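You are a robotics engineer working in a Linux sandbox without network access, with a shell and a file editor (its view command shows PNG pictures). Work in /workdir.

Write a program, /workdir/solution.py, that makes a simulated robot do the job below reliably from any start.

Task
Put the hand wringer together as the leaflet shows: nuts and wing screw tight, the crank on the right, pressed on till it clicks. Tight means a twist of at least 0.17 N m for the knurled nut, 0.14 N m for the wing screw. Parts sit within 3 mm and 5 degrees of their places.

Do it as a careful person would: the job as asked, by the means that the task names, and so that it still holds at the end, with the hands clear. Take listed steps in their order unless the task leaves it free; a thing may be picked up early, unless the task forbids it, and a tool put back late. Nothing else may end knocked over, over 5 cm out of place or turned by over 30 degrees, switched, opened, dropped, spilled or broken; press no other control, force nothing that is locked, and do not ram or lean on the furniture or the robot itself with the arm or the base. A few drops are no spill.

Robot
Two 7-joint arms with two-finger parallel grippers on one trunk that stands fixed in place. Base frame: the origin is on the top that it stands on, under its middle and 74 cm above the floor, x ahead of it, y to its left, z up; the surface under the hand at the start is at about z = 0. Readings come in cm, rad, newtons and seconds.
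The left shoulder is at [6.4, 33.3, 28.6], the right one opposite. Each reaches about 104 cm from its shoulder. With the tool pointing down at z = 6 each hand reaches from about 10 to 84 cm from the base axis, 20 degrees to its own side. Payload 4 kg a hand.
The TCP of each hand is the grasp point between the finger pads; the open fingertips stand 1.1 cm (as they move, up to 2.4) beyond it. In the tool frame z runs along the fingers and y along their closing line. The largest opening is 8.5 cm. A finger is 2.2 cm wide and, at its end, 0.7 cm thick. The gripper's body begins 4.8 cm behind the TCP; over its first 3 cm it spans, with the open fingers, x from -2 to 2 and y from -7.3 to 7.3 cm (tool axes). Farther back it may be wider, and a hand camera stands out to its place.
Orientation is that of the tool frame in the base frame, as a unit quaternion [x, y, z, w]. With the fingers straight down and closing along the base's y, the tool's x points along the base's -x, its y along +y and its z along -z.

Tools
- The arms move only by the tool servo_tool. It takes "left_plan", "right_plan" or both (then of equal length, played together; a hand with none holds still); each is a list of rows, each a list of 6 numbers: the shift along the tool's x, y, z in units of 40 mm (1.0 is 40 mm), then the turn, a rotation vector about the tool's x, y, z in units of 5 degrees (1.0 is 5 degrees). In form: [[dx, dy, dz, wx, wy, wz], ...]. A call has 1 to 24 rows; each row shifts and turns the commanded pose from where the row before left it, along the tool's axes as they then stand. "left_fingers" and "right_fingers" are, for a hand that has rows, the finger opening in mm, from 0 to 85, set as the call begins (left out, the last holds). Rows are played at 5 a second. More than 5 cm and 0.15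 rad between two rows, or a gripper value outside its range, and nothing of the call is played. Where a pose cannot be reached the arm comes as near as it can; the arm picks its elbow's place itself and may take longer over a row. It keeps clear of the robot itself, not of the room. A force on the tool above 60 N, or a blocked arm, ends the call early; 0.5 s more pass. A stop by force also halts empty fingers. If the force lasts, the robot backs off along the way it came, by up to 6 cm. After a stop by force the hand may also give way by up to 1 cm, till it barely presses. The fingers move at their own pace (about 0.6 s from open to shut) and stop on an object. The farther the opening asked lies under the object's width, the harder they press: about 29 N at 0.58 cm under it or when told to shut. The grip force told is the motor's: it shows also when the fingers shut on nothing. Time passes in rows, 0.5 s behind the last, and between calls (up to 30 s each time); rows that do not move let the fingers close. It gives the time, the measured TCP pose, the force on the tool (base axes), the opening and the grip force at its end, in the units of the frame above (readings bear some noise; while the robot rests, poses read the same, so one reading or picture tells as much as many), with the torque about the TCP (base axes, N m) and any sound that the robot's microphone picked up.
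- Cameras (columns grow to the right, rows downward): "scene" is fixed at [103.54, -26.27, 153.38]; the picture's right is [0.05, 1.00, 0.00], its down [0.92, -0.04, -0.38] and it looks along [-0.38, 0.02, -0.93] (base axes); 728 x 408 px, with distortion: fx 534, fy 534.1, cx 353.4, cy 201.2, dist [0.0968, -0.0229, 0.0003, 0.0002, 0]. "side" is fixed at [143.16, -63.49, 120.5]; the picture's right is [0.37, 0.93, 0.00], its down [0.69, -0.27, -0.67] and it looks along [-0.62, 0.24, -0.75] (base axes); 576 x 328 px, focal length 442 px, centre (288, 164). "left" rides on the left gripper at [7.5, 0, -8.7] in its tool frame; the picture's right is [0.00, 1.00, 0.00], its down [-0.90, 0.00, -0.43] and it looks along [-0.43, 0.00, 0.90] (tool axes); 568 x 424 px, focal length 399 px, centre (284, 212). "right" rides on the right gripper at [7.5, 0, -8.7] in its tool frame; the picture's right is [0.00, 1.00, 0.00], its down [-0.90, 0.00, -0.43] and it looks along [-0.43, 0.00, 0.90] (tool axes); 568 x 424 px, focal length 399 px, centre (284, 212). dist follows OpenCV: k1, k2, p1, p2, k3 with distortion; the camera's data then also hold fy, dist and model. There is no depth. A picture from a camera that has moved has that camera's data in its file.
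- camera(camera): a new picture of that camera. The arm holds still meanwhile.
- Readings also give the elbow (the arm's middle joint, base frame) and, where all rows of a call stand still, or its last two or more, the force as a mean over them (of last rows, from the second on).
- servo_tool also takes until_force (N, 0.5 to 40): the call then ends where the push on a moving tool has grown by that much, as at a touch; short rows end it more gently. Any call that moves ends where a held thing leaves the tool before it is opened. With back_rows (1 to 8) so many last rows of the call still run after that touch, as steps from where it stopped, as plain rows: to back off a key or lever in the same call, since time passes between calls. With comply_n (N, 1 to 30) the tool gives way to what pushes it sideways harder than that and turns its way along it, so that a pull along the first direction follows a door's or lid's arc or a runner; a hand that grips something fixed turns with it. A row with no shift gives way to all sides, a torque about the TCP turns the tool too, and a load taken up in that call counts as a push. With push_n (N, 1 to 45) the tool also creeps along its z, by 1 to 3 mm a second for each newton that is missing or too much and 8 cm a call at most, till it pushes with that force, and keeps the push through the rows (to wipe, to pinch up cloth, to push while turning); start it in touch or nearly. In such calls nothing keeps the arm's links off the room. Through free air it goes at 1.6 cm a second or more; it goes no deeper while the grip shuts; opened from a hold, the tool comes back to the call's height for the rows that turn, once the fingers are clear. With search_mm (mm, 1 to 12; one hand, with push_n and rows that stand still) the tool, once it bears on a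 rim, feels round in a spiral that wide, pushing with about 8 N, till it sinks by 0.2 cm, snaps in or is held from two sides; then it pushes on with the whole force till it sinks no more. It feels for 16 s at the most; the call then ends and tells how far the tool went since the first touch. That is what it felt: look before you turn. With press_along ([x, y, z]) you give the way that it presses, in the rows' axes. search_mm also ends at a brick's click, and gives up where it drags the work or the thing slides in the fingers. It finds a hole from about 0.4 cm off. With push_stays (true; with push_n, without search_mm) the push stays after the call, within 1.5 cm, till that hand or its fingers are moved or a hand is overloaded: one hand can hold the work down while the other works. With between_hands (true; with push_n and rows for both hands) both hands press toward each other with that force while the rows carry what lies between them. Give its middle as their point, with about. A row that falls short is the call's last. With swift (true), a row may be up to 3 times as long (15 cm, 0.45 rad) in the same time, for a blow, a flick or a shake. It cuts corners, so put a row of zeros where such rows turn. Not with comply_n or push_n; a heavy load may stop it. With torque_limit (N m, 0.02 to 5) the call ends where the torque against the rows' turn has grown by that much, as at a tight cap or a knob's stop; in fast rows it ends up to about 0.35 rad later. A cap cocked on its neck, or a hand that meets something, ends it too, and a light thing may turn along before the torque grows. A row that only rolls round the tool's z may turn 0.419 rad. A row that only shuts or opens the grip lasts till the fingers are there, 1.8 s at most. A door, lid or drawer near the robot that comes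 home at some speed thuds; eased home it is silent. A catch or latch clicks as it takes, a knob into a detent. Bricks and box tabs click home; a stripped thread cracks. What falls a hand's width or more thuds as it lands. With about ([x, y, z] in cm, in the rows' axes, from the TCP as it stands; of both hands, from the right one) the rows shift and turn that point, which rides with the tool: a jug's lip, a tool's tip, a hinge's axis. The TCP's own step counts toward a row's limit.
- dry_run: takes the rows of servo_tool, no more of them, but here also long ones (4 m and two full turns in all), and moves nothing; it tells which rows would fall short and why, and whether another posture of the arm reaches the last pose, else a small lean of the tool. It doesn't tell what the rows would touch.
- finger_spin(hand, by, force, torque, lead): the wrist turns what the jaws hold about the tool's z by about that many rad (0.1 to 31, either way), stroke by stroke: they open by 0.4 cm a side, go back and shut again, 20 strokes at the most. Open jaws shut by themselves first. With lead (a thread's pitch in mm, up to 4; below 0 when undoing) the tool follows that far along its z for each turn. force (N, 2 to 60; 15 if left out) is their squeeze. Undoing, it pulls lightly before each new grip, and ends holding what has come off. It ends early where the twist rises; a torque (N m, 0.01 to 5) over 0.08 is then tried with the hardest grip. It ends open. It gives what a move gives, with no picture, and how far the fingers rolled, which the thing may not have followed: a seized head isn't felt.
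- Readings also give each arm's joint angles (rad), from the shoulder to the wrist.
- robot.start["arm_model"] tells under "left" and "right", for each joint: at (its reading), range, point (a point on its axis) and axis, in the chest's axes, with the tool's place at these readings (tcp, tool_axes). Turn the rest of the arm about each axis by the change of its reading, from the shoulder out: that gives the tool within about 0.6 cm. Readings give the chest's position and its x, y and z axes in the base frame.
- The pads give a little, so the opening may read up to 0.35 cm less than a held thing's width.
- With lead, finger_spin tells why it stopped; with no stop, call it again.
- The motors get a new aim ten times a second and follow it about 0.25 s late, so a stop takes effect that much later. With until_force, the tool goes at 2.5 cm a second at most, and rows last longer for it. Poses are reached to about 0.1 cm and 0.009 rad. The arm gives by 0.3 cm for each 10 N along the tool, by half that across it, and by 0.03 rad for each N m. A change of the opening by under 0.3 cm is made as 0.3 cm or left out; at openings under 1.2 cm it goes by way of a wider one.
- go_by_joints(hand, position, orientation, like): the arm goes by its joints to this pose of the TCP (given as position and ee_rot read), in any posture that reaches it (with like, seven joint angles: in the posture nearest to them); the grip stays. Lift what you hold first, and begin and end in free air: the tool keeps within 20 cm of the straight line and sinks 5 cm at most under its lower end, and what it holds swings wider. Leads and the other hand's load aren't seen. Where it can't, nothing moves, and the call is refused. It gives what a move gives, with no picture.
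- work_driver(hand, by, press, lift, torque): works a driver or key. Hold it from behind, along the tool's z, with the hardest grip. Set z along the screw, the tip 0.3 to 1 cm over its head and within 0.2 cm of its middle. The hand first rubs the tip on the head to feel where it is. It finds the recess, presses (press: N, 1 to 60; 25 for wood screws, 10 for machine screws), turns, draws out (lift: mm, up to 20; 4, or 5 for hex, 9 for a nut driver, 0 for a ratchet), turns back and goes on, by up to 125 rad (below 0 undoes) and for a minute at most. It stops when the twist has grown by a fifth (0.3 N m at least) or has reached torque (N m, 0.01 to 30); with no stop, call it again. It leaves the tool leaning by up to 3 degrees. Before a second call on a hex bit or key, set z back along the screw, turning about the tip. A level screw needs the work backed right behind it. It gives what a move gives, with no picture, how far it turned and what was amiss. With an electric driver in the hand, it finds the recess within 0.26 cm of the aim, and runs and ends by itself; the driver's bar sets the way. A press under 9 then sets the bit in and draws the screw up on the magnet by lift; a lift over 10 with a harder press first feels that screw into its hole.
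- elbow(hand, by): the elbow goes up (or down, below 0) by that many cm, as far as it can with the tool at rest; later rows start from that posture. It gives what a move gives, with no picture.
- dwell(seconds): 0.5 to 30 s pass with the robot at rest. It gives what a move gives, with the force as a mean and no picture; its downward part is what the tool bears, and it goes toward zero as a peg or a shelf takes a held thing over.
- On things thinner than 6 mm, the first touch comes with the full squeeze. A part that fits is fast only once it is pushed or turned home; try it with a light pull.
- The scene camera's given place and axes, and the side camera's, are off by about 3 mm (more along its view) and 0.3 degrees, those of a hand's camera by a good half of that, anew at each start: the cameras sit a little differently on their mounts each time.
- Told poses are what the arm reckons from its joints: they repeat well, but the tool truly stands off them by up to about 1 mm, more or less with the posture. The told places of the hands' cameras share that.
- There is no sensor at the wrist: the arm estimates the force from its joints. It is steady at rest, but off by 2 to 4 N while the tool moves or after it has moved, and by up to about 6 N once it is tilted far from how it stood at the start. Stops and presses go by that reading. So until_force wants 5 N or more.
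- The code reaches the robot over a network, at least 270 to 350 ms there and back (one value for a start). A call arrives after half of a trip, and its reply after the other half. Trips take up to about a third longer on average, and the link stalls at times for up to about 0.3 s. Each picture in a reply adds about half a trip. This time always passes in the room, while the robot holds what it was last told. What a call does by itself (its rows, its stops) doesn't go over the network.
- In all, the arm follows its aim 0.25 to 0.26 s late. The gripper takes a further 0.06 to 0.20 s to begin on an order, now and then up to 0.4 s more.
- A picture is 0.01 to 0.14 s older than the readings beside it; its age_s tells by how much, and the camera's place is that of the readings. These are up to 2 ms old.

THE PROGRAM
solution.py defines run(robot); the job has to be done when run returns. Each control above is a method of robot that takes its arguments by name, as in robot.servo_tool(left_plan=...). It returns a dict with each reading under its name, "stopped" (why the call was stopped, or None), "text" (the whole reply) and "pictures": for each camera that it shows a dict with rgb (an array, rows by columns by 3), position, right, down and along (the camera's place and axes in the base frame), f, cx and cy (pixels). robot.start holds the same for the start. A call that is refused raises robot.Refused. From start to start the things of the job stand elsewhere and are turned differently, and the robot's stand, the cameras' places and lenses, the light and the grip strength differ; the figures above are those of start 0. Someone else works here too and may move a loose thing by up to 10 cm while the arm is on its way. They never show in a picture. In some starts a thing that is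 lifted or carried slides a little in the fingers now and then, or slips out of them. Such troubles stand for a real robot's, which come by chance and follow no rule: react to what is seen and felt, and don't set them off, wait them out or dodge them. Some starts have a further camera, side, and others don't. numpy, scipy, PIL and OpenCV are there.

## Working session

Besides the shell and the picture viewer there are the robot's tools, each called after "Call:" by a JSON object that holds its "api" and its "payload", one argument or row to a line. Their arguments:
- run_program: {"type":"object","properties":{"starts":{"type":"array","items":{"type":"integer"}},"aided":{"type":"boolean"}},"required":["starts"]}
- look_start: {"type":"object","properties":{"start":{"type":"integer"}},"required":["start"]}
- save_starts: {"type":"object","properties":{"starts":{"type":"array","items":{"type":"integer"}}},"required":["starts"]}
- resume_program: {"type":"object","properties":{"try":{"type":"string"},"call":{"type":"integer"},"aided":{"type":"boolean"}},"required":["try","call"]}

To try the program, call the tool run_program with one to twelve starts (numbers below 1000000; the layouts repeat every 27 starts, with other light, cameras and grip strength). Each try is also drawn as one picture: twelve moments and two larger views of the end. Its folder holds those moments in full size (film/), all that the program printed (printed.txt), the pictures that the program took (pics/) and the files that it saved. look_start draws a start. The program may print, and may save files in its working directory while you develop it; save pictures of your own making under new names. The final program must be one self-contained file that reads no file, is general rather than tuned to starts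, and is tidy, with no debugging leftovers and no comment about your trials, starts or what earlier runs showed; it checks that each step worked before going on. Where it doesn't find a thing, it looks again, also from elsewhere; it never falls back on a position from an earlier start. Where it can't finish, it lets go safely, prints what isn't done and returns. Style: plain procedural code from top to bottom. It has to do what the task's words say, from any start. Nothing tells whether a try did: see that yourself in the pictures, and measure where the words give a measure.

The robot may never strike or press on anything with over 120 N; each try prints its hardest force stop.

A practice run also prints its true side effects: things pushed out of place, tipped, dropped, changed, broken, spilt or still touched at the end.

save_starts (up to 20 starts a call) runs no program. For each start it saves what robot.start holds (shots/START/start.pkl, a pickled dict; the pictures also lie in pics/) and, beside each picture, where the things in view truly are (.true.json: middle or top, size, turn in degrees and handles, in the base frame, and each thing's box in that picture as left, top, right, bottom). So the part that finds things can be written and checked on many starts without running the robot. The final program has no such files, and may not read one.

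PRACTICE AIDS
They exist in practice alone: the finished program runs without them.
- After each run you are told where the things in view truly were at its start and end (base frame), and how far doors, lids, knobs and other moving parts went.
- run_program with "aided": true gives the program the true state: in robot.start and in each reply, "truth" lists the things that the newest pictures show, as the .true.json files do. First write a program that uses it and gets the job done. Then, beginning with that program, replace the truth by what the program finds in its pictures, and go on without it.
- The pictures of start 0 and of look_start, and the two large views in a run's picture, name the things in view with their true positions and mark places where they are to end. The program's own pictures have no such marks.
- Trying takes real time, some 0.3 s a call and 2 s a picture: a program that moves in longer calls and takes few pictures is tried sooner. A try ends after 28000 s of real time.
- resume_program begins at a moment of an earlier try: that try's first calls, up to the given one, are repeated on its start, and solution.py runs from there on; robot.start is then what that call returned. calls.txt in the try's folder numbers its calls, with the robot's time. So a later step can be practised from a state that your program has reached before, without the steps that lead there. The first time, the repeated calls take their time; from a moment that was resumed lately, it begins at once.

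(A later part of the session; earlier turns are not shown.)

```bash
cd /workdir; cat src/d_moving.py src/e_knowing.py
```

```text
# ---------------------------------------------------------------- the robot

# What the program knows: the last reply, where the cameras sit, what the hands hold, and the things.
W = Record(robot=None, reply=None, shoulder={}, mount={}, held={}, missed=[], things=[], frame=None, clicked=False,
           chance=np.random.default_rng(0))


def other_hand(hand):
    return HANDS[1 - HANDS.index(hand)]


def tool(hand):
    return pose(W.reply[hand + '_position'], Rotation.from_quat(W.reply[hand + '_ee_rot']).as_matrix())


def width(hand):
    return W.reply[hand + '_width']


def call(control, **arguments):
    W.reply = {**W.reply, **getattr(W.robot, control)(**arguments)}
    W.clicked = W.clicked or bool(re.search(r'heard:.*(snap|click)', W.reply['text']))
    return W.reply


def arm_bodies(hand):
    joints = [W.shoulder[hand] * (1, 1, 0), W.shoulder[hand], np.array(W.reply[hand + '_elbow']),
              apply(tool(hand), (0, 0, -WRIST))]
    return [(LIMB, pose(start + unit(end - start) * along) @ aligned(end - start))
            for start, end in zip(joints, joints[1:]) for along in np.linspace(0, np.linalg.norm(end - start) - 12, 3)]


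def robot_bodies():
    return [(TRUNK, np.eye(4))] + [body for hand in HANDS for body in arm_bodies(hand) + [hand_at(width(hand), tool(hand))]]


def named(name):
    return next(thing for thing in W.things if thing.name == name)


def body_of(thing):
    return thing.sort.form, thing.T


def bodies(*but):
    """The things whose places are known."""
    return [body_of(thing) for thing in W.things if thing.T is not None and not thing.astray and not any(thing is one for one in but)]


def obstacles(hand, *but):
    far = other_hand(hand)
    return (bodies(W.held[hand], *but) + [(TRUNK, np.eye(4)), hand_at(width(far), tool(far))]
            + arm_bodies(far) + arm_bodies(hand)[:3])


def picture(camera):
    shot = call('camera', camera=camera)['pictures'][camera]
    view = view_of(shot, robot_bodies())
    view.camera = camera
    if camera in HANDS:
        view.tool = view.T @ inv(CAMERA)
        view.T = view.tool @ W.mount[camera]
    return view


def posture(hand, T):
    """For these tool poses, with the elbow up: the wrist, its distance from the shoulder, and the way the forearm points."""
    wrist = T[..., :3, 3] - WRIST * T[..., :3, 2]
    line = unit(wrist - W.shoulder[hand])
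    length = dot(line, wrist - W.shoulder[hand])
    cosine = np.clip((FOREARM ** 2 + length ** 2 - UPPER_ARM ** 2) / (2 * FOREARM * length), -1, 1)
    return wrist, length, line * cosine - unit((0, 0, 1) - line * line[..., 2:]) * np.sqrt(1 - cosine ** 2)


def off_walls(hand, T, swivel=16):
    """Whether the forearm, also if the elbow swivels, keeps off the trunk and the walls behind the wringer and the robot."""
    wrist, _, forearm = posture(hand, T)
    line = unit(wrist - W.shoulder[hand])
    along = line * dot(line, forearm)
    ways = [along + np.cos(angle) * (forearm - along) + np.sin(angle) * np.cross(line, forearm)
            for angle in np.radians([-swivel, 0, swivel])]
    points = [wrist - back * way for way in ways for back in np.linspace(0, FOREARM, 5)]
    return ((apply(inv(W.frame.T), points)[..., :2] < (90, 39)).all(-1)
            & (np.linalg.norm(apply(inv(POLE), points)[..., :2], axis=-1) > 10)).all(0)


def raise_elbow(hand):
    """The elbow lags when the arm swings round; this brings it back over the line from shoulder to wrist."""
    wrist, _, forearm = posture(hand, tool(hand))
    if np.linalg.norm(wrist - FOREARM * forearm - W.reply[hand + '_elbow']) > 5:
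        call('elbow', hand=hand, by=30)


def reaches(hand, T, straightest=.96):
    """Whether the arm takes these tool poses at ease and has not missed them before."""
    x, z = T[..., :3, 0], T[..., :3, 2]
    wrist, length, forearm = posture(hand, T)
    bend = dot(forearm, z)
    downward = dot(unit(z - forearm * bend), unit(forearm * forearm[..., 2:] - (0, 0, 1)))
    easy = ((25.5 < length) & (length < 72.7) & (-.41 < bend) & (bend < straightest) & (downward > -.3)
            & (dot(unit(forearm - z * bend), x) > -.87))[..., 0] & off_walls(hand, T)
    for which, missed in W.missed:
        if which == hand:
            easy = easy & (np.abs((T - missed) * (1, 1, 1, .05)).max((-2, -1)) > .14)
    return easy


def twisted(hand, T):
    """How far round the wrist is rolled in these tool poses, from 0 to 1."""
    return (1 - dot(unit(T[..., :2, 3] - W.shoulder[hand][:2]), unit(T[..., :2, 0]))[..., 0]) / 2


def to_polar(hand, T):
    """A tool pose as azimuth about the arm's base, radius, height, lean (two angles) and roll."""
    offset = T[:2, 3] - W.shoulder[hand][:2]
    local = turn(z=-bearing_of(offset)) @ T
    lean = aligned(-local[:3, 2])
    return np.r_[bearing_of(offset), np.linalg.norm(offset), T[2, 3], steps_of(lean)[3:5],
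                 bearing_of((inv(lean) @ local)[:3, 0])]


def from_polar(hand, place):
    azimuth, radius, height, lean_x, lean_y, roll = place
    return (shift(*W.shoulder[hand][:2]) @ turn(z=azimuth) @ shift(radius, 0, height) @ turn(lean_x, lean_y)
            @ turn(z=roll) @ DOWN)


def straight(start, end, step=3.5):
    """The poses of a straight move, a row apart."""
    change = steps_of(inv(start) @ end)
    count = int(max(np.linalg.norm(change[:3]) / step, np.linalg.norm(change[3:]) / min(8, 5 * step)) + .999) or 1
    return [start @ twist(change * (i + 1) / count) for i in range(count)]


def swung(hand, start, end, step=4.4):
    """The poses of a move round the arm's own base, between two polar places."""
    change = np.abs(end - start)
    length = np.linalg.norm([np.radians(change[0]) * max(start[1], end[1]), change[1], change[2]])
    count = int(max(length / step, (abs(end[0] - start[0] + end[5] - start[5]) + change[3] + change[4]
                                   + change[0] * np.radians(np.abs(np.r_[start[3:5], end[3:5]]).max())) / 8)) + 1
    return [from_polar(hand, start + (end - start) * (i + 1) / count) for i in range(count)]


def rows_of(start, path):
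    return [(steps_of(inv(A) @ B) / (4, 4, 4, 5, 5, 5)).tolist() for A, B in zip([start] + path, path)]


def can_follow(hand, path):
    some = [path[i] for i in sorted(set(np.linspace(len(path) - 1, 0, 24).round().astype(int)))]
    try:
        return 'fall short' not in W.robot.dry_run(**{hand + '_plan': rows_of(tool(hand), some)})['text']
    except W.robot.Refused:
        return False


def follow_load(hand):
    """Keeps track of the held thing; raises Mishap if it has left the fingers."""
    thing = W.held[hand]
    if thing:
        thing.T = tool(hand) @ thing.grip
        if width(hand) < thing.width - .45 or 'left the tool' in str(W.reply['stopped']):
            thing.grip, thing.astray, W.held[hand] = None, True, None
            raise Mishap(f'the {thing.name} has slipped out of the fingers')


def play(hand, path, opening=None, **options):
    """Moves the tool through the poses, ending with a short row. True if it got to the last."""
    if opening is not None:
        options[hand + '_fingers'] = float(np.clip(opening * 10, 0, 85))
    back = steps_of(inv(path[-1]) @ ([tool(hand)] + path)[-2])
    size = max(np.linalg.norm(back[:3]) / .25, np.linalg.norm(back[3:]) / 1.3)
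    if size > 1.9:
        path = path[:-1] + [path[-1] @ twist(back / size), path[-1]]
    rows = rows_of(tool(hand), path)
    for first in range(0, len(path), 24):
        reply = call('servo_tool', **{hand + '_plan': rows[first:first + 24]}, **options)
        follow_load(hand)
        distance, angle = apart(tool(hand), path[first:first + 24][-1])
        if reply['stopped'] or distance > 1 or angle > 3:
            return False
    return True


def move(hand, T, step=3.5, **options):
    return play(hand, straight(tool(hand), T, step), **options)


def lift(hand, by, step=2):
    return move(hand, shift(z=by) @ tool(hand), step)


def clearance(T, opening, others, load=None, enough=1.):
    """The room that the hand, and the (shape, grip) that it carries, have at this pose."""
    moving = [hand_at(opening, T)] + ([(load[0], T @ load[1])] if load else [])
    return min(min(gap(body, others, enough), apply(body[1], body[0].corners)[:, 2].min() + .2) for body in moving)


def fall_risk(hand, places):
    """What a way through these polar places costs with a load: it is better low, beside the frame and off the table's edge."""
    azimuth, radius, z = np.concatenate([np.linspace(a, b, 8) for a, b in zip(places, places[1:])])[:, :3].T
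    spots = np.c_[radius * np.cos(np.radians(azimuth)), radius * np.sin(np.radians(azimuth)), z] + W.shoulder[hand] * (1, 1, 0)
    x, y, z = apply(inv(W.frame.T), spots[1:]).T
    over = (np.abs(x) < 18) & (np.abs(y) < 10)
    return np.linalg.norm(np.diff(spots, axis=0), axis=1) @ (z / 4 + 4 * over + np.maximum(z / 3 - 22 - y, 0) ** 2)


def routes(hand, goal, opening):
    """Free ways for the hand from where it is to the goal: plain ones, low before high, and then winding ones."""
    held, ends = W.held[hand], (tool(hand), goal)
    load, others = held and (held.sort.form, held.grip), obstacles(hand)
    rooms = [clearance(T, opening, others, load, 1.5) - .1 for T in ends]
    if rooms[1] < 0:
        return
    start, end = (to_polar(hand, T) for T in ends)
    chance, tried = np.random.default_rng(0), {}

    def roomy(T):
        need = min([1.3] + [room + .05 * apart(T, one)[0] for room, one in zip(rooms, ends)])
        return (need < 1.3 or off_walls(hand, T)) and clearance(T, opening, others, load, need) >= need

    def free(a, b):
        if (*a, *b) not in tried:
            shares = chance.permutation(np.linspace(0, 1, 2 * len(swung(hand, a, b)) + 2)[1:])
            tried[(*a, *b)] = all(roomy(from_polar(hand, a + (b - a) * share)) for share in shares)
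        return tried[(*a, *b)]

    def through(places):
        legs = [swung(hand, a, b, 2.8 if held else 4.4) for a, b in zip(places, places[1:]) if np.abs(a - b).max() > .01]
        return [T for leg in legs for T in leg + leg[-1:]][:-1] or [goal]

    def raised(place, height):
        higher = [np.r_[place[0], place[1] + pull, max(height, place[2]), place[3:]]
                  for pull in sorted(np.arange(-21, 21.5, 1.5), key=abs)]
        return next((one for one in higher if reaches(hand, from_polar(hand, one))), place)

    plain, corners = [[start, end]], box(range(-36, 45, 8), (-17, -12, -5, 4, 12, 16), (0,)) if held else []
    for height in (1, 10, 13, 16, 20, 28, 34, 40):
        first, last = raised(start, height), raised(end, height)
        plain.append([start, first, last, end])
        for corner in corners if height < 28 else ():
            corner = apply(W.frame.T, corner) + (0, 0, (first[2] + last[2]) / 2)
            before, after = (np.linalg.norm(corner - T[:3, 3]) for T in ends)
            place = np.r_[to_polar(hand, pose(corner) @ DOWN)[:3], (after * start + before * end)[3:] / (before + after)]
            plain.append([start, first, place, last, end])
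    for places in sorted(plain, key=lambda places: fall_risk(hand, places) + 5 * len(places)) if held else plain:
        if (len(places) < 5 or reaches(hand, from_polar(hand, places[2]))) and all(map(free, places, places[1:])):
            yield through(places)
    trees = [[start]], [[end]]
    for trial in range(600):
        tree, facing_tree = trees[trial % 2], trees[1 - trial % 2]
        stem = tree[chance.integers(len(tree))]
        place = stem[-1] + chance.uniform() * ((0, 0, 16, 0, 0, 0) + chance.normal(size=6) * (10, 7, 8, 12, 12, 35))
        if place[2] < 48 and abs(place[5]) < 170 and reaches(hand, from_polar(hand, place)) and free(stem[-1], place):
            tree.append(stem + [place])
            other = max(facing_tree, key=lambda way: way[-1][2] + 15 * chance.uniform())
            if free(place, other[-1]):
                yield through((tree[-1] + other[::-1])[::1 - 2 * (trial % 2)])


def travel(hand, goal, opening=None, beyond=()):
    """Takes the hand to the goal through free air, if it can also go on from there to the poses beyond.

    Near a wall it goes in short stages, and minds the elbow before each."""
    if opening is not None and opening < width(hand) - 1 and clearance(tool(hand), opening, obstacles(hand)) > .5:
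        play(hand, [tool(hand)] * 2, opening)
    raise_elbow(hand)
    ways = itertools.islice(routes(hand, goal, max(width(hand), opening or 0)), 3)
    path = next((path for path in ways if can_follow(hand, path + list(beyond))), None)
    while path:
        count = max(4, np.argmin(np.r_[off_walls(hand, np.array(path), 45), False]))
        if not play(hand, path[:count], opening):
            lift(hand, 2, .5)
            break
        path = path[count:]
        raise_elbow(hand)
        if not path:
            return True
    W.missed.append((hand, goal))
    return False


PARKED = {'right': (-40, 29, 42, 0, 0, 0), 'left': (-5, 36, 38, 0, 0, 0)}


def unfold(hand):
    """Parks an arm in its plain posture, from high in the air."""
    goal = from_polar(hand, PARKED[hand])
    for swivel in (0, .3, -.3):
        like = [np.radians(PARKED[hand][0]) * np.sign(W.model[hand]['axis'][0][2]) + swivel, 0, swivel, 1.5, 0, 1.6, 0]
        with suppress(W.robot.Refused):
            call('go_by_joints', hand=hand, position=goal[:3, 3].tolist(), like=like,
                 orientation=Rotation.from_matrix(goal[:3, :3]).as_quat().tolist())
            break


def park(hand):
    """Takes an arm out of the way; if the other one hems it in, that one first. A wound-up arm is unfolded."""
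    for rise, which in itertools.product((0, 4, 6, 8), (hand, other_hand(hand))):
        goal = from_polar(which, PARKED[which])
        parked = apart(tool(which), goal)[0] < 1 or (not rise or lift(which, rise, .5)) and travel(which, goal)
        joints = W.reply[which + '_joint angles']
        if tool(which)[2, 3] > 36 and (joints[5] < 0 or abs(joints[2]) > 1.7 or rise and not parked):
            unfold(which)
        if apart(tool(hand), from_polar(hand, PARKED[hand]))[0] < 1:
            return
    raise Stuck(f'the {hand} arm finds no way back')


def crossed(hand, T):
    """Whether the arm would lie across the other one at this tool pose, as seen from above."""
    lines = [np.linspace((W.shoulder[which], wrist), (wrist, end[:3, 3]), 9).reshape(-1, 3)[:, :2]
             for which, end in ((hand, T), (other_hand(hand), tool(other_hand(hand)))) for wrist in [apply(end, (0, 0, -WRIST))]]
    return np.linalg.norm(lines[0][::2, None] - lines[1], axis=2).min() < 13


def look(hand, points, distance, but=(), leans=(0, 20, 40), seen_from=(), keep_off=()):
    """Brings the hand's camera to where it sees the points best from a new side. True if it got there."""
    middle, others, far = (points.min(0) + points.max(0)) / 2, obstacles(hand) + list(keep_off), other_hand(hand)
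    here, options, ranked = to_polar(hand, tool(hand)), [], []
    for lean in leans:
        for way, roll in itertools.product(range(0, 360, 45 if lean else 360), range(0, 360, 30)):
            T = pose(middle) @ turn(z=way) @ turn(y=lean) @ turn(z=roll - way) @ DOWN
            T = T @ pose(-apply(CAMERA, distance * unit((0, -.17, 1))))
            side = unit(apply(T, CAMERA[:3, 3]) - middle)
            if reaches(hand, T, .88) and not crossed(hand, T) and all(side @ unit(eye - middle) < .87 for eye in seen_from):
                options.append((lean / 200 + abs(to_polar(hand, T)[5] - here[5]) / 1500, T))
    screens = bodies(*but) + [(TRUNK, np.eye(4)), hand_at(width(far), tool(far))] + arm_bodies(far) + arm_bodies(hand)[:3]
    for cost, T in sorted(options, key=lambda option: option[0]):
        if len(ranked) > 2 and cost > sorted(option[0] for option in ranked)[2]:
            break
        if clearance(T, OPEN, others, enough=2) >= 2:
            lens = Record(T=T @ CAMERA, bodies=[hand_at(OPEN, T)], **W.lens)
            ranked.append((cost + 1 - in_sight(lens, points, screens).mean(), T))
    return any(travel(hand, T, OPEN) for _, T in sorted(ranked, key=lambda option: option[0])[:5])

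# ---------------------------------------------------------------- finding the things

def add_thing(name, T=None):
    W.things.append(Record(name=name, sort=KINDS[name], T=T, fixed=not KINDS[name].holds, grip=None, astray=False,
                           askew=False, origins=[]))
    return W.things[-1]


def calibrate(hand, shot):
    """Finds how the camera sits on its mount, from the open fingers' pads in its picture."""
    view, y = view_of(shot, []), width(hand) / 2
    pads = shape(mirrored([finger(y, y + .155, 1.09, 1.09), finger(y + .155, y + .665, 1.09)], 'y'), spacing=.12)
    x, inner = pads.points[:, 0], np.abs(pads.points[:, 1]) < y + .01
    pads = only(pads, np.where(inner, (pads.points[:, 2] > -2.4) & (x < .8), x > .95))
    view.T = CAMERA
    T = np.eye(4)
    for reach in (.45, .25):
        T = fit(pads, T, [view], (.17, .17, .25, .1, .1, .1), reach=reach, pivot=CAMERA)
    W.mount[hand] = inv(T) @ CAMERA
    W.lens = dict(focal=view.focal, centre=view.centre, size=view.size)


def begin(robot):
    W.robot, W.reply, W.model = robot, robot.start, robot.start['arm_model']
    W.things, W.missed, W.frame = [], [], None
    for hand in HANDS:
        W.shoulder[hand] = np.array([*W.model[hand]['point'][0][:2], 0]) + W.reply['chest position']
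        W.held[hand] = None
        calibrate(hand, robot.start['pictures'][hand])


def patch(x, y, half_x, half_y):
    """Points on the table round a place given in the wringer's axes."""
    return apply(W.frame.T, box(np.linspace(x - half_x, x + half_x, 7), np.linspace(y - half_y, y + half_y, 5), (1.,)))


def middle_of(thing):
    return apply(thing.T, thing.sort.form.middle)


def twins(sort, T):
    return [T, T @ sort.twin] if sort.mark else [T]


def marked(sort, T, views, others):
    """How much the views speak for a pose rather than its twin, from -0.5 to 0.5."""
    score, in_view = support(sort.mark, T, views, others) if sort.mark else (0, 0)
    return score - .45 if in_view > .3 else 0.


def search(thing, views, centre, span, rests=None, reach=.5, count=5):
    """The best place for a thing within span of the centre: its support and its pose."""
    sort, others, found = thing.sort, bodies(thing), [(0., 0., None)]
    for rest in rests or sort.ready:
        for guess in candidates(sort, rest, views, centre, span, others, count):
            for score, in_view, T in (settled(sort, T, views, others, reach) for T in twins(sort, guess)):
                if in_view > .6 and overlap((sort.form, T), others) < .12:
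                    found.append((score * (1 + marked(sort, T, views, others)), score, T))
    return max(found, key=lambda one: one[0])[1:]


def find_frame(views):
    """Finds the wringer's frame and the leaflet, which stands behind it."""
    frame, leaflet = add_thing('frame'), add_thing('leaflet')
    score, frame.T = search(frame, views[-1:], (45, -15), 70, reach=1.2)
    if score < .3:
        score, frame.T = search(frame, views, (45, -15), 70, reach=1.2, count=10)
    if score < .2:
        raise Stuck('the frame is not to be seen')
    W.frame = frame
    find_leaflet(leaflet, views, W.frame.T[:2, 3], 55)
    if apply(inv(W.frame.T), middle_of(leaflet))[1] < 0:
        W.frame.T = W.frame.T @ turn(z=180)


def find_leaflet(leaflet, views, centre, span):
    others = bodies(leaflet)
    found = [settled(leaflet.sort, T, views, others, 2.5)
             for T in candidates(leaflet.sort, leaflet.sort.ready[0], views, centre, span, others, 10)]
    found = [one for one in found if apply(inv(one[2]), W.frame.T[:3, 3])[1] < 0 and one[1] > .4]
    if not found:
        raise Stuck('the leaflet is not to be seen')
    leaflet.T = max(found, key=lambda one: one[0])[2]
    log('leaflet', max(found, key=lambda one: one[0])[:2], _loc(leaflet.T))


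def nearer_hand(point):
    return min(HANDS, key=lambda hand: abs(np.linalg.norm((point - W.shoulder[hand])[:2]) - 45))


def look_round(places, distance, **options):
    """Pictures of the table at places in the wringer's axes, each by the hand that is better placed for it."""
    views, leaflet = [], W.things[1]
    for hand in HANDS:
        for place in places:
            points = patch(*place)
            x, y, _ = apply(inv(leaflet.T), points).T
            points = points[(y < -1) | (np.abs(x) > 23)]
            if len(points) > 3 and hand == nearer_hand(points.mean(0)):
                park(other_hand(hand))
                if look(hand, points, distance, [] if any(place[:2]) else [W.frame], **options):
                    views.append(picture(hand))
    return views


SURVEY = [(x, y, 16, 10) for x, y in ((0, 0), (0, 15), (-30, 6), (-30, -17), (0, -19), (30, -19), (32, 0), (32, 15))] \
    + [(18, 12, 8, 6)]
ROUND_FRAME = [(x, y, 8, 4) for x in (-10, 10) for y in (-9, 9)] + [(x, 0, 4, 8) for x in (-19, 19)]


def possible(thing, T):
    """Whether a thing could lie so: over the table, borne by something, and not inside anything."""
    body, others = (thing.sort.form, T), bodies(thing)
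    lowest = apply(T, thing.sort.form.corners)[:, 2].min()
    return lowest > -.5 and min(lowest, gap(body, others)) < .6 and overlap(body, others) < .15


def guesses(thing, views, centre, span):
    """Poses in which the views may show a thing within span of the centre, the likelier first."""
    sort, others = thing.sort, bodies(thing)
    found, spots = [search(thing, views, centre, span, [*sort.ready, *sort.rests], count=3 + span // 12)], []
    known = [body_of(one) for one in W.things if one.T is not None and not one.astray
             and one.sort.colour in (sort.colour, 'print', 'wood' if sort.colour in ('orange', 'brass') else None)]
    for view in () if sort.long else views:
        for spot in patches(view, sort.colour, known, others):
            x, y, z = apply(inv(W.frame.T), spot)
            on_base = abs(x) < 17.2 and abs(y) < 9.2 and z < 5.6
            if abs(x) < 76 and -29 < y < 47 and not on_base and all(np.linalg.norm(spot - one) > 2 for one in spots):
                spots.append(spot)
    starts = [pose(spot - sort.form.middle) for spot in sorted(spots, key=lambda spot: np.linalg.norm(spot - centre))]
    if sort.long and thing.T is not None:
        starts = [shift(z=z - centre[2]) @ thing.T for z in np.arange(2, centre[2] + 3, 5)]
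    for T in starts[:5 + span // 8]:
        points = apply(T, sort.form.inner[:20])
        near = sorted((view for view in views if in_sight(view, points, others).mean() > .2),
                      key=lambda view: np.linalg.norm(view.T[:3, 3] - points[0]))
        if near:
            score, in_view, T = tumbled(sort, T, near[:3], others, 3 if sort.long else .6)
            found.append((score * min(1, in_view + .4) * (.9 if possible(thing, T) else .7), T))
    if thing.T is not None:
        found.append(settled(sort, thing.T, views, others, slack=(.5, .5, .5, 3, 3, 3))[::2])
    log('  guesses', thing.name, span, [(round(float(score), 2), apply(inv(W.frame.T) @ T, sort.form.middle).round(1).tolist()) for score, T in found if T is not None])
    return [T for score, T in sorted(found, key=lambda one: -one[0])
            if score > .3 and overlap((sort.form, T), others) < .5]


def inspect(thing, guess):
    """Looks closely, from three sides, whether a thing is near that pose, and how it lies."""
    sort, others, points, views = thing.sort, bodies(thing), apply(guess, thing.sort.form.inner), []
    hand = nearer_hand(points.mean(0))
    for hand in (hand, other_hand(hand)):
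        while len(views) < 3:
            park(other_hand(hand))
            if not look(hand, points, 18 + 1.5 * sort.form.radius, [thing], (0, 20, 40, 55), [view.T[:3, 3] for view in views]):
                break
            views.append(picture(hand))
        if len(views) > 1:
            break
    if not views:
        return False
    askew, in_view, T = tumbled(sort, guess, views, others)
    level, rest = search(thing, views, apply(T, sort.form.middle), 2.5, [*sort.ready, *sort.rests], .3, 3)
    log('  inspect', thing.name, len(views), 'askew', askew, in_view, _loc(T), 'level', level, rest is not None and _loc(rest))
    if level > max(.45, askew - .1):
        thing.T, thing.astray, thing.askew = rest, False, False
    elif askew > (.65 if sort.long else .45) and in_view > .25 and possible(thing, T):
        thing.T = max(twins(sort, T), key=lambda T: marked(sort, T, views, others))
        thing.astray, thing.askew = False, True
    else:
        return False
    _truth([thing.name])
    return True


def try_out(thing, poses, tried):
    """Inspects the poses whose places have not been tried yet. True if the thing is at one of them."""
    for T in poses:
        spot = apply(T, thing.sort.form.middle)
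        if all(np.linalg.norm(spot - one) > 1.5 for one in tried):
            tried.append(spot)
            if inspect(thing, T):
                return True
    return False


def find_again(thing, views):
    """Looks for a thing that is not where it was: from above, then further round, then about the frame."""
    last, centre, thing.astray = thing.T, middle_of(thing), True
    x, y, _ = apply(inv(W.frame.T), centre)
    tried = []
    for places, span, leans in (([(x, y, 12, 12)], 15, (0, 20)),
                                ([(x + dx, y + dy, 12, 9) for dx in (-12, 12) for dy in (-9, 9)], 28, (0, 20, 40)),
                                (SURVEY, 80, (0, 20, 40)), (ROUND_FRAME, 30, (40, 55))):
        views = views + look_round(places, max(36, centre[2] + 22), leans=leans)
        tried = tried if span != 30 else []
        if try_out(thing, guesses(thing, views, centre, span)[:3] + [last] * (span > 15), tried):
            return
    raise Stuck(f'the {thing.name} is nowhere to be seen')


def take_stock(views):
    """Places the parts that the views show plainly, and then inspects the likely places of the others."""
    for closely in (False, True):
        for thing in [thing for thing in W.things if thing.T is None]:
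            if closely:
                try_out(thing, guesses(thing, views, W.frame.T[:3, 3], 58)[:3], [])
            else:
                score, T = search(thing, views, W.frame.T[:2, 3], 58)
                log('found', thing.name, round(score, 2), _loc(T) if T is not None else None)
                thing.T = T if score > .55 else None
            if thing.T is not None and thing.T[2, 3] > 2 and thing.name in STANDS:
                add_thing(STANDS[thing.name], shift(z=-thing.T[2, 3]) @ thing.T)


def survey():
    """Finds the frame and all the parts."""
    views = [view_of(shot, robot_bodies()) for shot in W.robot.start['pictures'].values()]
    for hand in ('left', 'right'):
        unfold(hand)
    views.append(picture('scene'))
    find_frame(views)
    close = look_round(SURVEY, 40)
    for reach in (1.2, .4):
        W.frame.T = settled(W.frame.sort, W.frame.T, [view for view in close if view.camera == 'right'], [], reach)[2]
    log('frame', _dv.fmt(W.frame.T))
    find_leaflet(W.things[1], views + close, W.things[1].T[:2, 3], 25)
    for name, sort in KINDS.items():
        for _ in range((name in PAIRS) + 1 if sort.holds else 0):
            add_thing(name)
    take_stock(close)
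    if any(thing.T is None for thing in W.things):
        take_stock(close + look_round([(x + 5, y - 4, 12, 8) for x, y, _, _ in SURVEY], 32, leans=(20, 40)))
    missing = [thing.name for thing in W.things if thing.T is None]
    if missing:
        raise Stuck('not found: ' + ', '.join(missing))


def check_round(thing, view):
    """Refits a thing and its neighbours to a close view. False if any of them had gone from its place."""
    gone = []
    for one in loose():
        if one is thing or gap(body_of(thing), [body_of(one)], 7) < 7:
            score, in_view, T = settled(one.sort, one.T, [view], bodies(one), slack=(.3, .3, .02, .1, .1, 3))
            log('  check', one.name, round(score, 2), round(in_view, 2), steps_of(inv(one.T) @ T).round(2))
            if score > .4 and (one is thing or in_view > .8):
                one.T = T
            elif score < (.4 if one is thing else .2) and in_view > (.2 if one is thing else .6):
                gone.append(one)
    for one in gone:
        find_again(one, [view])
    return not gone
```

```bash
cd /workdir; cat src/f_planning.py src/g_handling.py
```

```text
# ---------------------------------------------------------------- choosing holds

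UP = np.array([0., 0, 1])


def loose():
    return [thing for thing in W.things if not thing.fixed and thing.T is not None and thing.grip is None]


def alike(sort, T, turns=None):
    """The poses in which a part looks the same as in T."""
    sides = [T] if sort.twin is None or sort.mark else [T, T @ sort.twin]
    return np.array([side @ turn(z=angle) for side in sides for angle in np.arange(0, 360, 360 / (turns or sort.turns or 24))])


def standing_obstacles(*but):
    return bodies(*but) + [(TRUNK, np.eye(4))] + arm_bodies('left')[:3] + arm_bodies('right')[:3]


def effort(hand, T, back):
    """What it costs the hand to come to these tool poses from so far back; infinite where it cannot."""
    able = ((T[..., 2, 2] < -.45) & (T[..., 2, :] @ (10, 0, -8.2, 1) > 1)
            & (np.linalg.norm(T[..., :2, 3] - W.shoulder[hand][:2], axis=-1) < 83) & reaches(hand, T) & reaches(hand, pose(back) @ T))
    stretch = np.maximum(posture(hand, pose(back) @ T)[1][..., 0] - 70, 0)
    return np.where(able, twisted(hand, T) + 3 * (1 + T[..., 2, 2]) + (hand == 'left') / 4 + stretch, np.inf)


def passes(T, way, distances, openings, others, margin):
    """Whether the hand has this much room at all those distances back from a pose, with each of the openings."""
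    return all(clearance(pose(way * back) @ T, opening, others, enough=margin) >= margin
               for opening in openings for back in distances)


def jaw_room(T, wide, body, others, margin):
    """The opening, a little over the body's width, with which the hand can come down to the pose; or None."""
    return next((opening for opening in (wide + 1.4, wide + .8)
                 if passes(T, UP, (0, 1.5, 3, 5, 7), (opening, wide), others, margin)
                 and passes(T, UP, (0, 1, 2, 4), [opening], [body], .1)), None)


def plans(thing, start, goal, rooms):
    """The ways to take a thing from start to the goal in one hold, the better ones first.

    rooms keeps, for the holds that have been tried, whether the jaws have room at the start."""
    holds, others, options, clear = thing.sort.holds, standing_obstacles(thing), [], {}
    costs = [hold.cost if (hold.seats or not goal.seat) and rooms.get(k, True) else np.inf for k, hold in enumerate(holds)]
    turning = np.array([[apart(start, T)[1] * min(thing.sort.form.radius, 10) / 1500] for T in goal.poses])
    for hand in HANDS:
        cost = costs + effort(hand, start @ thing.sort.poses, 6 * UP)
        some = np.flatnonzero(cost < np.inf)
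        cost = cost[some] + effort(hand, goal.poses[:, None] @ thing.sort.poses[some], goal.hover * goal.way) + turning
        options += [(cost[i, j], hand, i, some[j]) for i, j in np.argwhere(cost < np.inf)]
    for _, hand, i, k in sorted(options):
        wide, end = holds[k].width, goal.poses[i] @ holds[k].T
        key = tuple(end.round(2).flat)
        if key not in clear and rooms.get(k, True):
            clear[key] = passes(end, goal.way, np.linspace(goal.drop, goal.hover, 4), (wide + .8, wide), others, .12)
        if k not in rooms and clear[key]:
            rooms[k] = jaw_room(start @ holds[k].T, wide, (thing.sort.form, start), others, .3)
        if rooms.get(k) and clear[key]:
            yield Record(thing=thing, hand=hand, hold=holds[k], target=goal.poses[i], goal=goal)


def on_table(form, T):
    return apply(inv(W.frame.T) @ T, form.corners)[:, 1].min() > -24


def places(thing, rests):
    """Goals on the table for a thing that rests so: near it, with room round them, and if may be in reach of both hands."""
    sort, others, chosen = thing.sort, standing_obstacles(thing), []

    def cost(spot):
        stretch = sum(max(abs(np.linalg.norm((spot[:3, 3] - W.shoulder[hand])[:2]) - 49.5) - 18.5, 0) for hand in HANDS)
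        brink = max(-12 - apply(inv(W.frame.T), spot[:3, 3])[1], 0)
        return apart(spot, thing.T)[0] / 15 - gap((PAD, spot), others, 7) + (stretch + brink) / 5

    for spot in sorted((W.frame.T @ shift(x, y) for x in range(-40, 44, 3) for y in range(-18, 19, 3)), key=cost):
        cramped = spot[0, 3] < 10 or min(np.linalg.norm((spot[:3, 3] - W.shoulder[hand])[:2]) for hand in HANDS) < 26
        if len(chosen) < 6 and not cramped and all(apart(spot, one)[0] > 8 for one in chosen):
            poses = [spot @ turn(z=yaw) @ shift(*-apply(rest, sort.form.middle)[:2]) @ rest for rest in rests
                     for yaw in range(0, 360 // (sort.turns or 8) if abs(rest[2, 2]) > .99 else 360, 45)]
            poses = [T for T in poses if on_table(sort.form, T) and gap((sort.form, T), others, 1.5) >= 1.5]
            chosen += [spot] * bool(poses)
            yield from (Record(poses=alike(sort, T), way=UP, hover=3., drop=0., seat=False) for T in poses)


def relays(thing, goal):
    """The first of several holds that bring a thing to the goal: it is set upright, or before that on its side."""
    goals, rooms = [goal], {}
    for rests in (thing.sort.rests[:1], thing.sort.rests[1:]):
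        useful = (place for place in places(thing, rests) if any(any(plans(thing, place.poses[0], one, {})) for one in goals))
        layer = []
        for place in itertools.islice(useful, 10):
            layer.append(place)
            yield from plans(thing, thing.T, place, rooms)
        goals = layer or goals


def rescues(thing, *but):
    """Any holds that lift a thing out of where it lies, whatever they are good for after that."""
    form, others, holds = thing.sort.form, standing_obstacles(thing, *but), []
    built = [body_of(one) for one in W.things if one.fixed]
    if min(gap((form, shift(z=up) @ thing.T), built) for up in (1.5, 3, 5, 8)) < -.3:
        return
    for (wide, place, way), side in itertools.product(thing.sort.pinches, (1, -1)):
        closing = side * thing.T[:3, :3] @ way
        if abs(closing[2]) < .5:
            across = unit(np.cross(UP, closing))
            T = inv(thing.T) @ pose(apply(thing.T, place), np.c_[across, closing, np.cross(across, closing)])
            holds += [Record(width=wide, T=T @ turn(y=lean) @ shift(slide, 0, bite - tips_of(wide)),
                             cost=np.linalg.norm(place - form.middle) / 3 + abs(lean) / 30 + abs(slide) - 3 * bite)
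                      for lean in range(-60, 61, 15) for slide in (0, .7, -.7) for bite in (.7, .4, .15)]
    poses = thing.T @ np.reshape([hold.T for hold in holds], (-1, 4, 4))
    options = sorted((cost + holds[k].cost, hand, k) for hand in HANDS
                     for k, cost in enumerate(effort(hand, poses, 6 * UP)) if cost < np.inf)
    for margin, (_, hand, k) in itertools.product((.3, .1), options):
        if reaches(hand, shift(z=6) @ poses[k]) and jaw_room(poses[k], holds[k].width, body_of(thing), others, margin):
            yield Record(thing=thing, hand=hand, hold=holds[k])


# ---------------------------------------------------------------- picking up and putting down

def rest(hand, rows=3, **options):
    return play(hand, [tool(hand)] * rows, **options)


def ease(hand, T, way=UP):
    """Comes to a pose closely, from just short of it: the arm does not follow the very shortest moves."""
    return play(hand, straight(tool(hand), pose(.5 * way) @ T, 2) + [pose(.25 * way) @ T, T])


def feel(hand, T, force=7, step=.45):
    """Moves to the pose, or till the hand meets something. Returns how far short it stopped."""
    short = np.inf
    for _ in range(4):
        play(hand, straight(tool(hand), T, step), until_force=force)
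        before, short = short, apart(tool(hand), T)[0]
        if short < .25 or short > before - .15:
            break
    return short


def push(hand, way, force, rows=10, **options):
    """Presses against the way with this force."""
    call('servo_tool', **{hand + '_plan': [[0] * 6] * rows}, push_n=force,
         press_along=(-way @ tool(hand)[:3, :3]).tolist(), **options)
    follow_load(hand)


def withdraw(hand, by=5):
    """Draws the hand back, upward or along its fingers, whichever leaves it more room."""
    others, ends = obstacles(hand), (shift(z=by) @ tool(hand), tool(hand) @ shift(z=-by))
    rooms = [sum(clearance(T, width(hand), others, enough=.3) for T in straight(tool(hand), end, by / 5.5)) for end in ends]
    move(hand, ends[np.argmax(rooms)], 1.2)


def in_hand(hand, views, tool_pose, trust=.16):
    """Refits the held thing, which counts as having slid only if that fits better by trust. Returns its support."""
    follow_load(hand)
    thing = W.held[hand]
    form, others, pivot = thing.sort.form, bodies(thing), tool_pose @ shift(z=tips_of(thing.width) - .6)
    slack = (.07, 0, .06, 0, .15, 0) if len(views) > 1 else (.05, 0, .015, 0, .03, 0)
    fits = [fit(form, pivot @ shift(x) @ inv(pivot) @ tool_pose @ thing.grip, views, slack, others, .25, pivot)
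            for x in ((0, -.3, .3) if thing.sort.long and len(views) > 1 else (0,))]
    best = max(fits, key=lambda T: support(form, T, views, others, across=pivot[:3, 0])[0])
    score = steady = support(form, best, views, others)[0]
    for x, z, angle in [(0, 0, 0)] + list(itertools.product((-.5, .5), (0, .6), (-30 / form.radius, 30 / form.radius))):
        T = pivot @ shift(x, 0, z) @ turn(y=angle) @ inv(pivot) @ tool_pose @ thing.grip
        for reach in (.6, .25):
            T = fit(form, T, views, (.3, 0, .3, 0, 5, 0), others, reach, pivot)
        slid, step = support(form, T, views, others)[0], steps_of(inv(pivot) @ T @ inv(tool_pose @ thing.grip) @ pivot)
        doubt = min(.2, max(-step[2], 0) / 2 + abs(step[4]) / 50) + (abs(step[2]) > 1) + (len(views) < 2) / 6
        if slid > max(score, steady + trust + doubt):
            best, score = T, slid
        if score > .68:
            break
    log('  in hand', len(views), steady, score, steps_of(inv(pivot) @ best @ inv(thing.grip) @ inv(tool_pose) @ pivot).round(2)[[0, 2, 4]])
    thing.grip = inv(tool_pose) @ best
    thing.T = tool(hand) @ thing.grip
    return score


def pick(plan):
    """Takes a thing up in the planned hold. False if the hand cannot get there."""
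    thing, hand, hold = plan.thing, plan.hand, plan.hold
    park(other_hand(hand))
    hover = shift(z=6) @ thing.T @ hold.T
    if not travel(hand, hover, OPEN if thing.sort.form.radius > 5 else min(OPEN, hold.width + 3.5), [thing.T @ hold.T]):
        park(hand)
        return False
    if not check_round(thing, picture(hand)):
        raise Mishap(f'something has been moved near the {thing.name}')
    goal = thing.T @ hold.T
    rooms = (jaw_room(goal, hold.width, body_of(thing), obstacles(hand, thing), margin) for margin in (.2, .05))
    opening = next(filter(None, rooms), None)
    W.missed.append((hand, hover))
    if not opening:
        return False
    over = apply(thing.T, thing.sort.form.corners)[:, 2].max() + 1 - apply(goal, (0, 0, 2.4))[2]
    move(hand, shift(z=np.clip(over, 2.5, 5.5)) @ goal, 2, opening=opening)
    if feel(hand, goal) > .3:
        raise Mishap(f'the fingers met something over the {thing.name}')
    rest(hand, opening=max(hold.width - .7, 0))
    if abs(width(hand) - hold.width + .1) > .4:
        rest(hand, opening=opening)
        thing.astray = True
        raise Mishap(f'the fingers did not close on the {thing.name}')
    rise = max(4, backing(thing.sort, thing.T, UP, bodies(thing), .25, 12) + 1.5)
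    thing.grip = twist(steps_of(inv(tool(hand)) @ goal) * (1, 0, 1, 0, 1, 0)) @ inv(hold.T)
    thing.width, thing.origins, W.held[hand] = hold.width, [] if thing.askew else [thing.T], thing
    if feel(hand, shift(z=rise) @ goal, 20) > 1:
        let_go(hand)
        thing.astray = True
        raise Mishap(f'the {thing.name} does not come up')
    W.missed.pop()
    return True


def let_go(hand, wider=.8):
    thing, W.held[hand] = W.held[hand], None
    thing.grip = None
    rest(hand, opening=thing.width + wider)


def put_down(hand, targets=()):
    """Sets the held thing down: at one of the targets, where it came from, wherever there is room, or else right here."""
    thing = W.held[hand]
    park(other_hand(hand))
    as_held = turn(z=-bearing_of(thing.T[:, 0])) @ pose(rotation=thing.T[:3, :3])
    rests = thing.sort.rests, [resting(thing.sort.form, *steps_of(as_held)[3:])]
    anywhere = (T for some in rests for place in places(thing, some) for T in place.poses)
    for target in itertools.chain(targets, thing.origins, anywhere):
        goal, hover = target @ inv(thing.grip), max(3, backing(thing.sort, target, UP, bodies(thing), .4, 5) + 1)
        if (effort(hand, goal, hover * UP) < np.inf and gap((thing.sort.form, target), [body_of(one) for one in loose()]) > .1
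                and passes(goal, UP, (.2, 2), (thing.width + 1.2, thing.width), obstacles(hand), .1)
                and travel(hand, shift(z=hover) @ goal, beyond=[goal])):
            break
    else:
        target, hover = shift(z=-apply(thing.T, thing.sort.form.corners)[:, 2].min()) @ thing.T, None
    in_hand(hand, [picture(hand)], tool(hand))
    goal = target @ inv(thing.grip)
    if hover:
        move(hand, shift(z=hover - 1.5) @ goal, 1.5)
    short = feel(hand, shift(z=-.3) @ goal, 5, .2)
    log('  put down', _loc(target), short)
    let_go(hand, 1.2)
    thing.T, thing.astray, thing.askew = shift(z=max(short - .4, 0) * (short > .8)) @ target, short > .8 or not hover, False
    withdraw(hand, 6)
    if thing.astray:
        raise Mishap(f'the {thing.name} has come down on something')


def point_at(thing, point, way, onward):
    """Brings the shut fingertips before a point of a thing that faces that way, with room to go onward from it.

    Returns the hand and the pose in which it touches the point; or None."""
    tips, options = np.concatenate(mirrored([finger(0, .68, tips_of(0))], 'y')), []
    for side, lean, angle in itertools.product(range(0, 360, 15), (15, 30, 45, 60), (0, 180)):
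        T = turn(z=side) @ turn(y=lean) @ turn(z=angle) @ DOWN
        if T[:3, 2] @ way < -.6:
            depths = apply(T, tips) @ way
            T = pose(point - apply(T, tips)[depths < depths.min() + .05].mean(0)) @ T
            options += [(effort(hand, T, 2 * way) + 4 * abs(T[:3, 1] @ way), hand, T) for hand in HANDS]
    others = standing_obstacles(thing)
    for cost, hand, T in sorted(options, key=lambda option: option[0]):
        if cost < np.inf and passes(T, way, (0, 2), [0], others, .1) and passes(T, onward, (.5, 1), [0], others, .1):
            park(other_hand(hand))
            if travel(hand, pose(2 * way) @ T, 0, [T]):
                T = inv(on_frame(hand).offset) @ T
                ease(hand, pose(1.5 * way) @ T, way)
                return hand, T
    return None


def drag(thing):
    """Draws a thing toward more room, with the shut fingertips on top of it. False if no hand gets to it."""
    form, others = thing.sort.form, bodies(thing)
    ways = [turn(z=angle)[:3, 0] * 3.5 for angle in range(0, 360, 15)]
    rooms = [[gap((form, pose(share * way + .3 * UP) @ thing.T), others, 4) for share in (.3, .6, 1)] for way in ways]
    scores = [sum(room) + 5 * min(*room, 0) + W.chance.uniform() for room in rooms]
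    inner = sorted(apply(thing.T, form.inner), key=lambda point: np.linalg.norm((point - middle_of(thing))[:2]))
    for point, k in itertools.product(inner[:60:12], np.argsort(scores)[:-4:-1]):
        ray = np.linspace(point + 12 * UP, point, 240)
        top = ray[1:][~hidden(ray[1:], ray[0], [body_of(thing)])][-1]
        touch = on_table(form, pose(ways[k]) @ thing.T) and point_at(thing, top, UP, ways[k])
        if touch:
            hand, T = touch
            feel(hand, shift(z=-.8) @ T, 5, .3)
            move(hand, pose(ways[k]) @ tool(hand), .4, push_n=6, press_along=(-tool(hand)[2, :3]).tolist())
            lift(hand, 5)
            thing.T = pose(ways[k]) @ thing.T
            return True
    return False


def dislodge(thing):
    """Makes room round a thing that the hand cannot take as it lies: lifts it out, or else a neighbour, or drags it."""
    neighbours = (one for one in loose() if one is not thing and gap(body_of(thing), [body_of(one)], 5) < 5
                  and any(rescues(thing, one)))
    holds = itertools.chain(rescues(thing), itertools.chain.from_iterable(map(rescues, neighbours)))
    plan = next(filter(pick, itertools.islice(holds, 6)), None)
    if plan:
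        log('rescue', plan.thing.name, plan.hand, plan.hold.width, plan.hold.cost)
        thing = plan.thing
        thing.origins = []
        put_down(plan.hand)
    elif not drag(thing):
        return False
    if not inspect(thing, thing.T):
        find_again(thing, [])
    return True


def fetch(name, goal):
    """Takes up a part of that name so that it can go to the goal, after setting it down elsewhere if need be."""
    setbacks = 0
    while setbacks < 25:
        things = sorted((thing for thing in loose() if thing.name == name), key=lambda thing: apart(thing.T, goal.poses[0])[0])
        plan = next(itertools.chain(*[plans(thing, thing.T, goal, {}) for thing in things if not thing.askew],
                                    *[relays(thing, goal) for thing in things]), None)
        setbacks += 1 if plan else 5
        log('none' if not plan else 'plan' if plan.goal is goal else 'relay', name, *([plan.hand, plan.hold.cost, _loc(plan.thing.T @ plan.hold.T)] if plan else []))
        if not plan and not any(map(dislodge, things)):
            break
        if plan and pick(plan):
            if plan.goal is goal:
                return plan
            put_down(plan.hand, [plan.target])
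    W.missed = []
    for thing in things:
        thing.astray = True
    raise Mishap(f'the {name} cannot be taken up')
```

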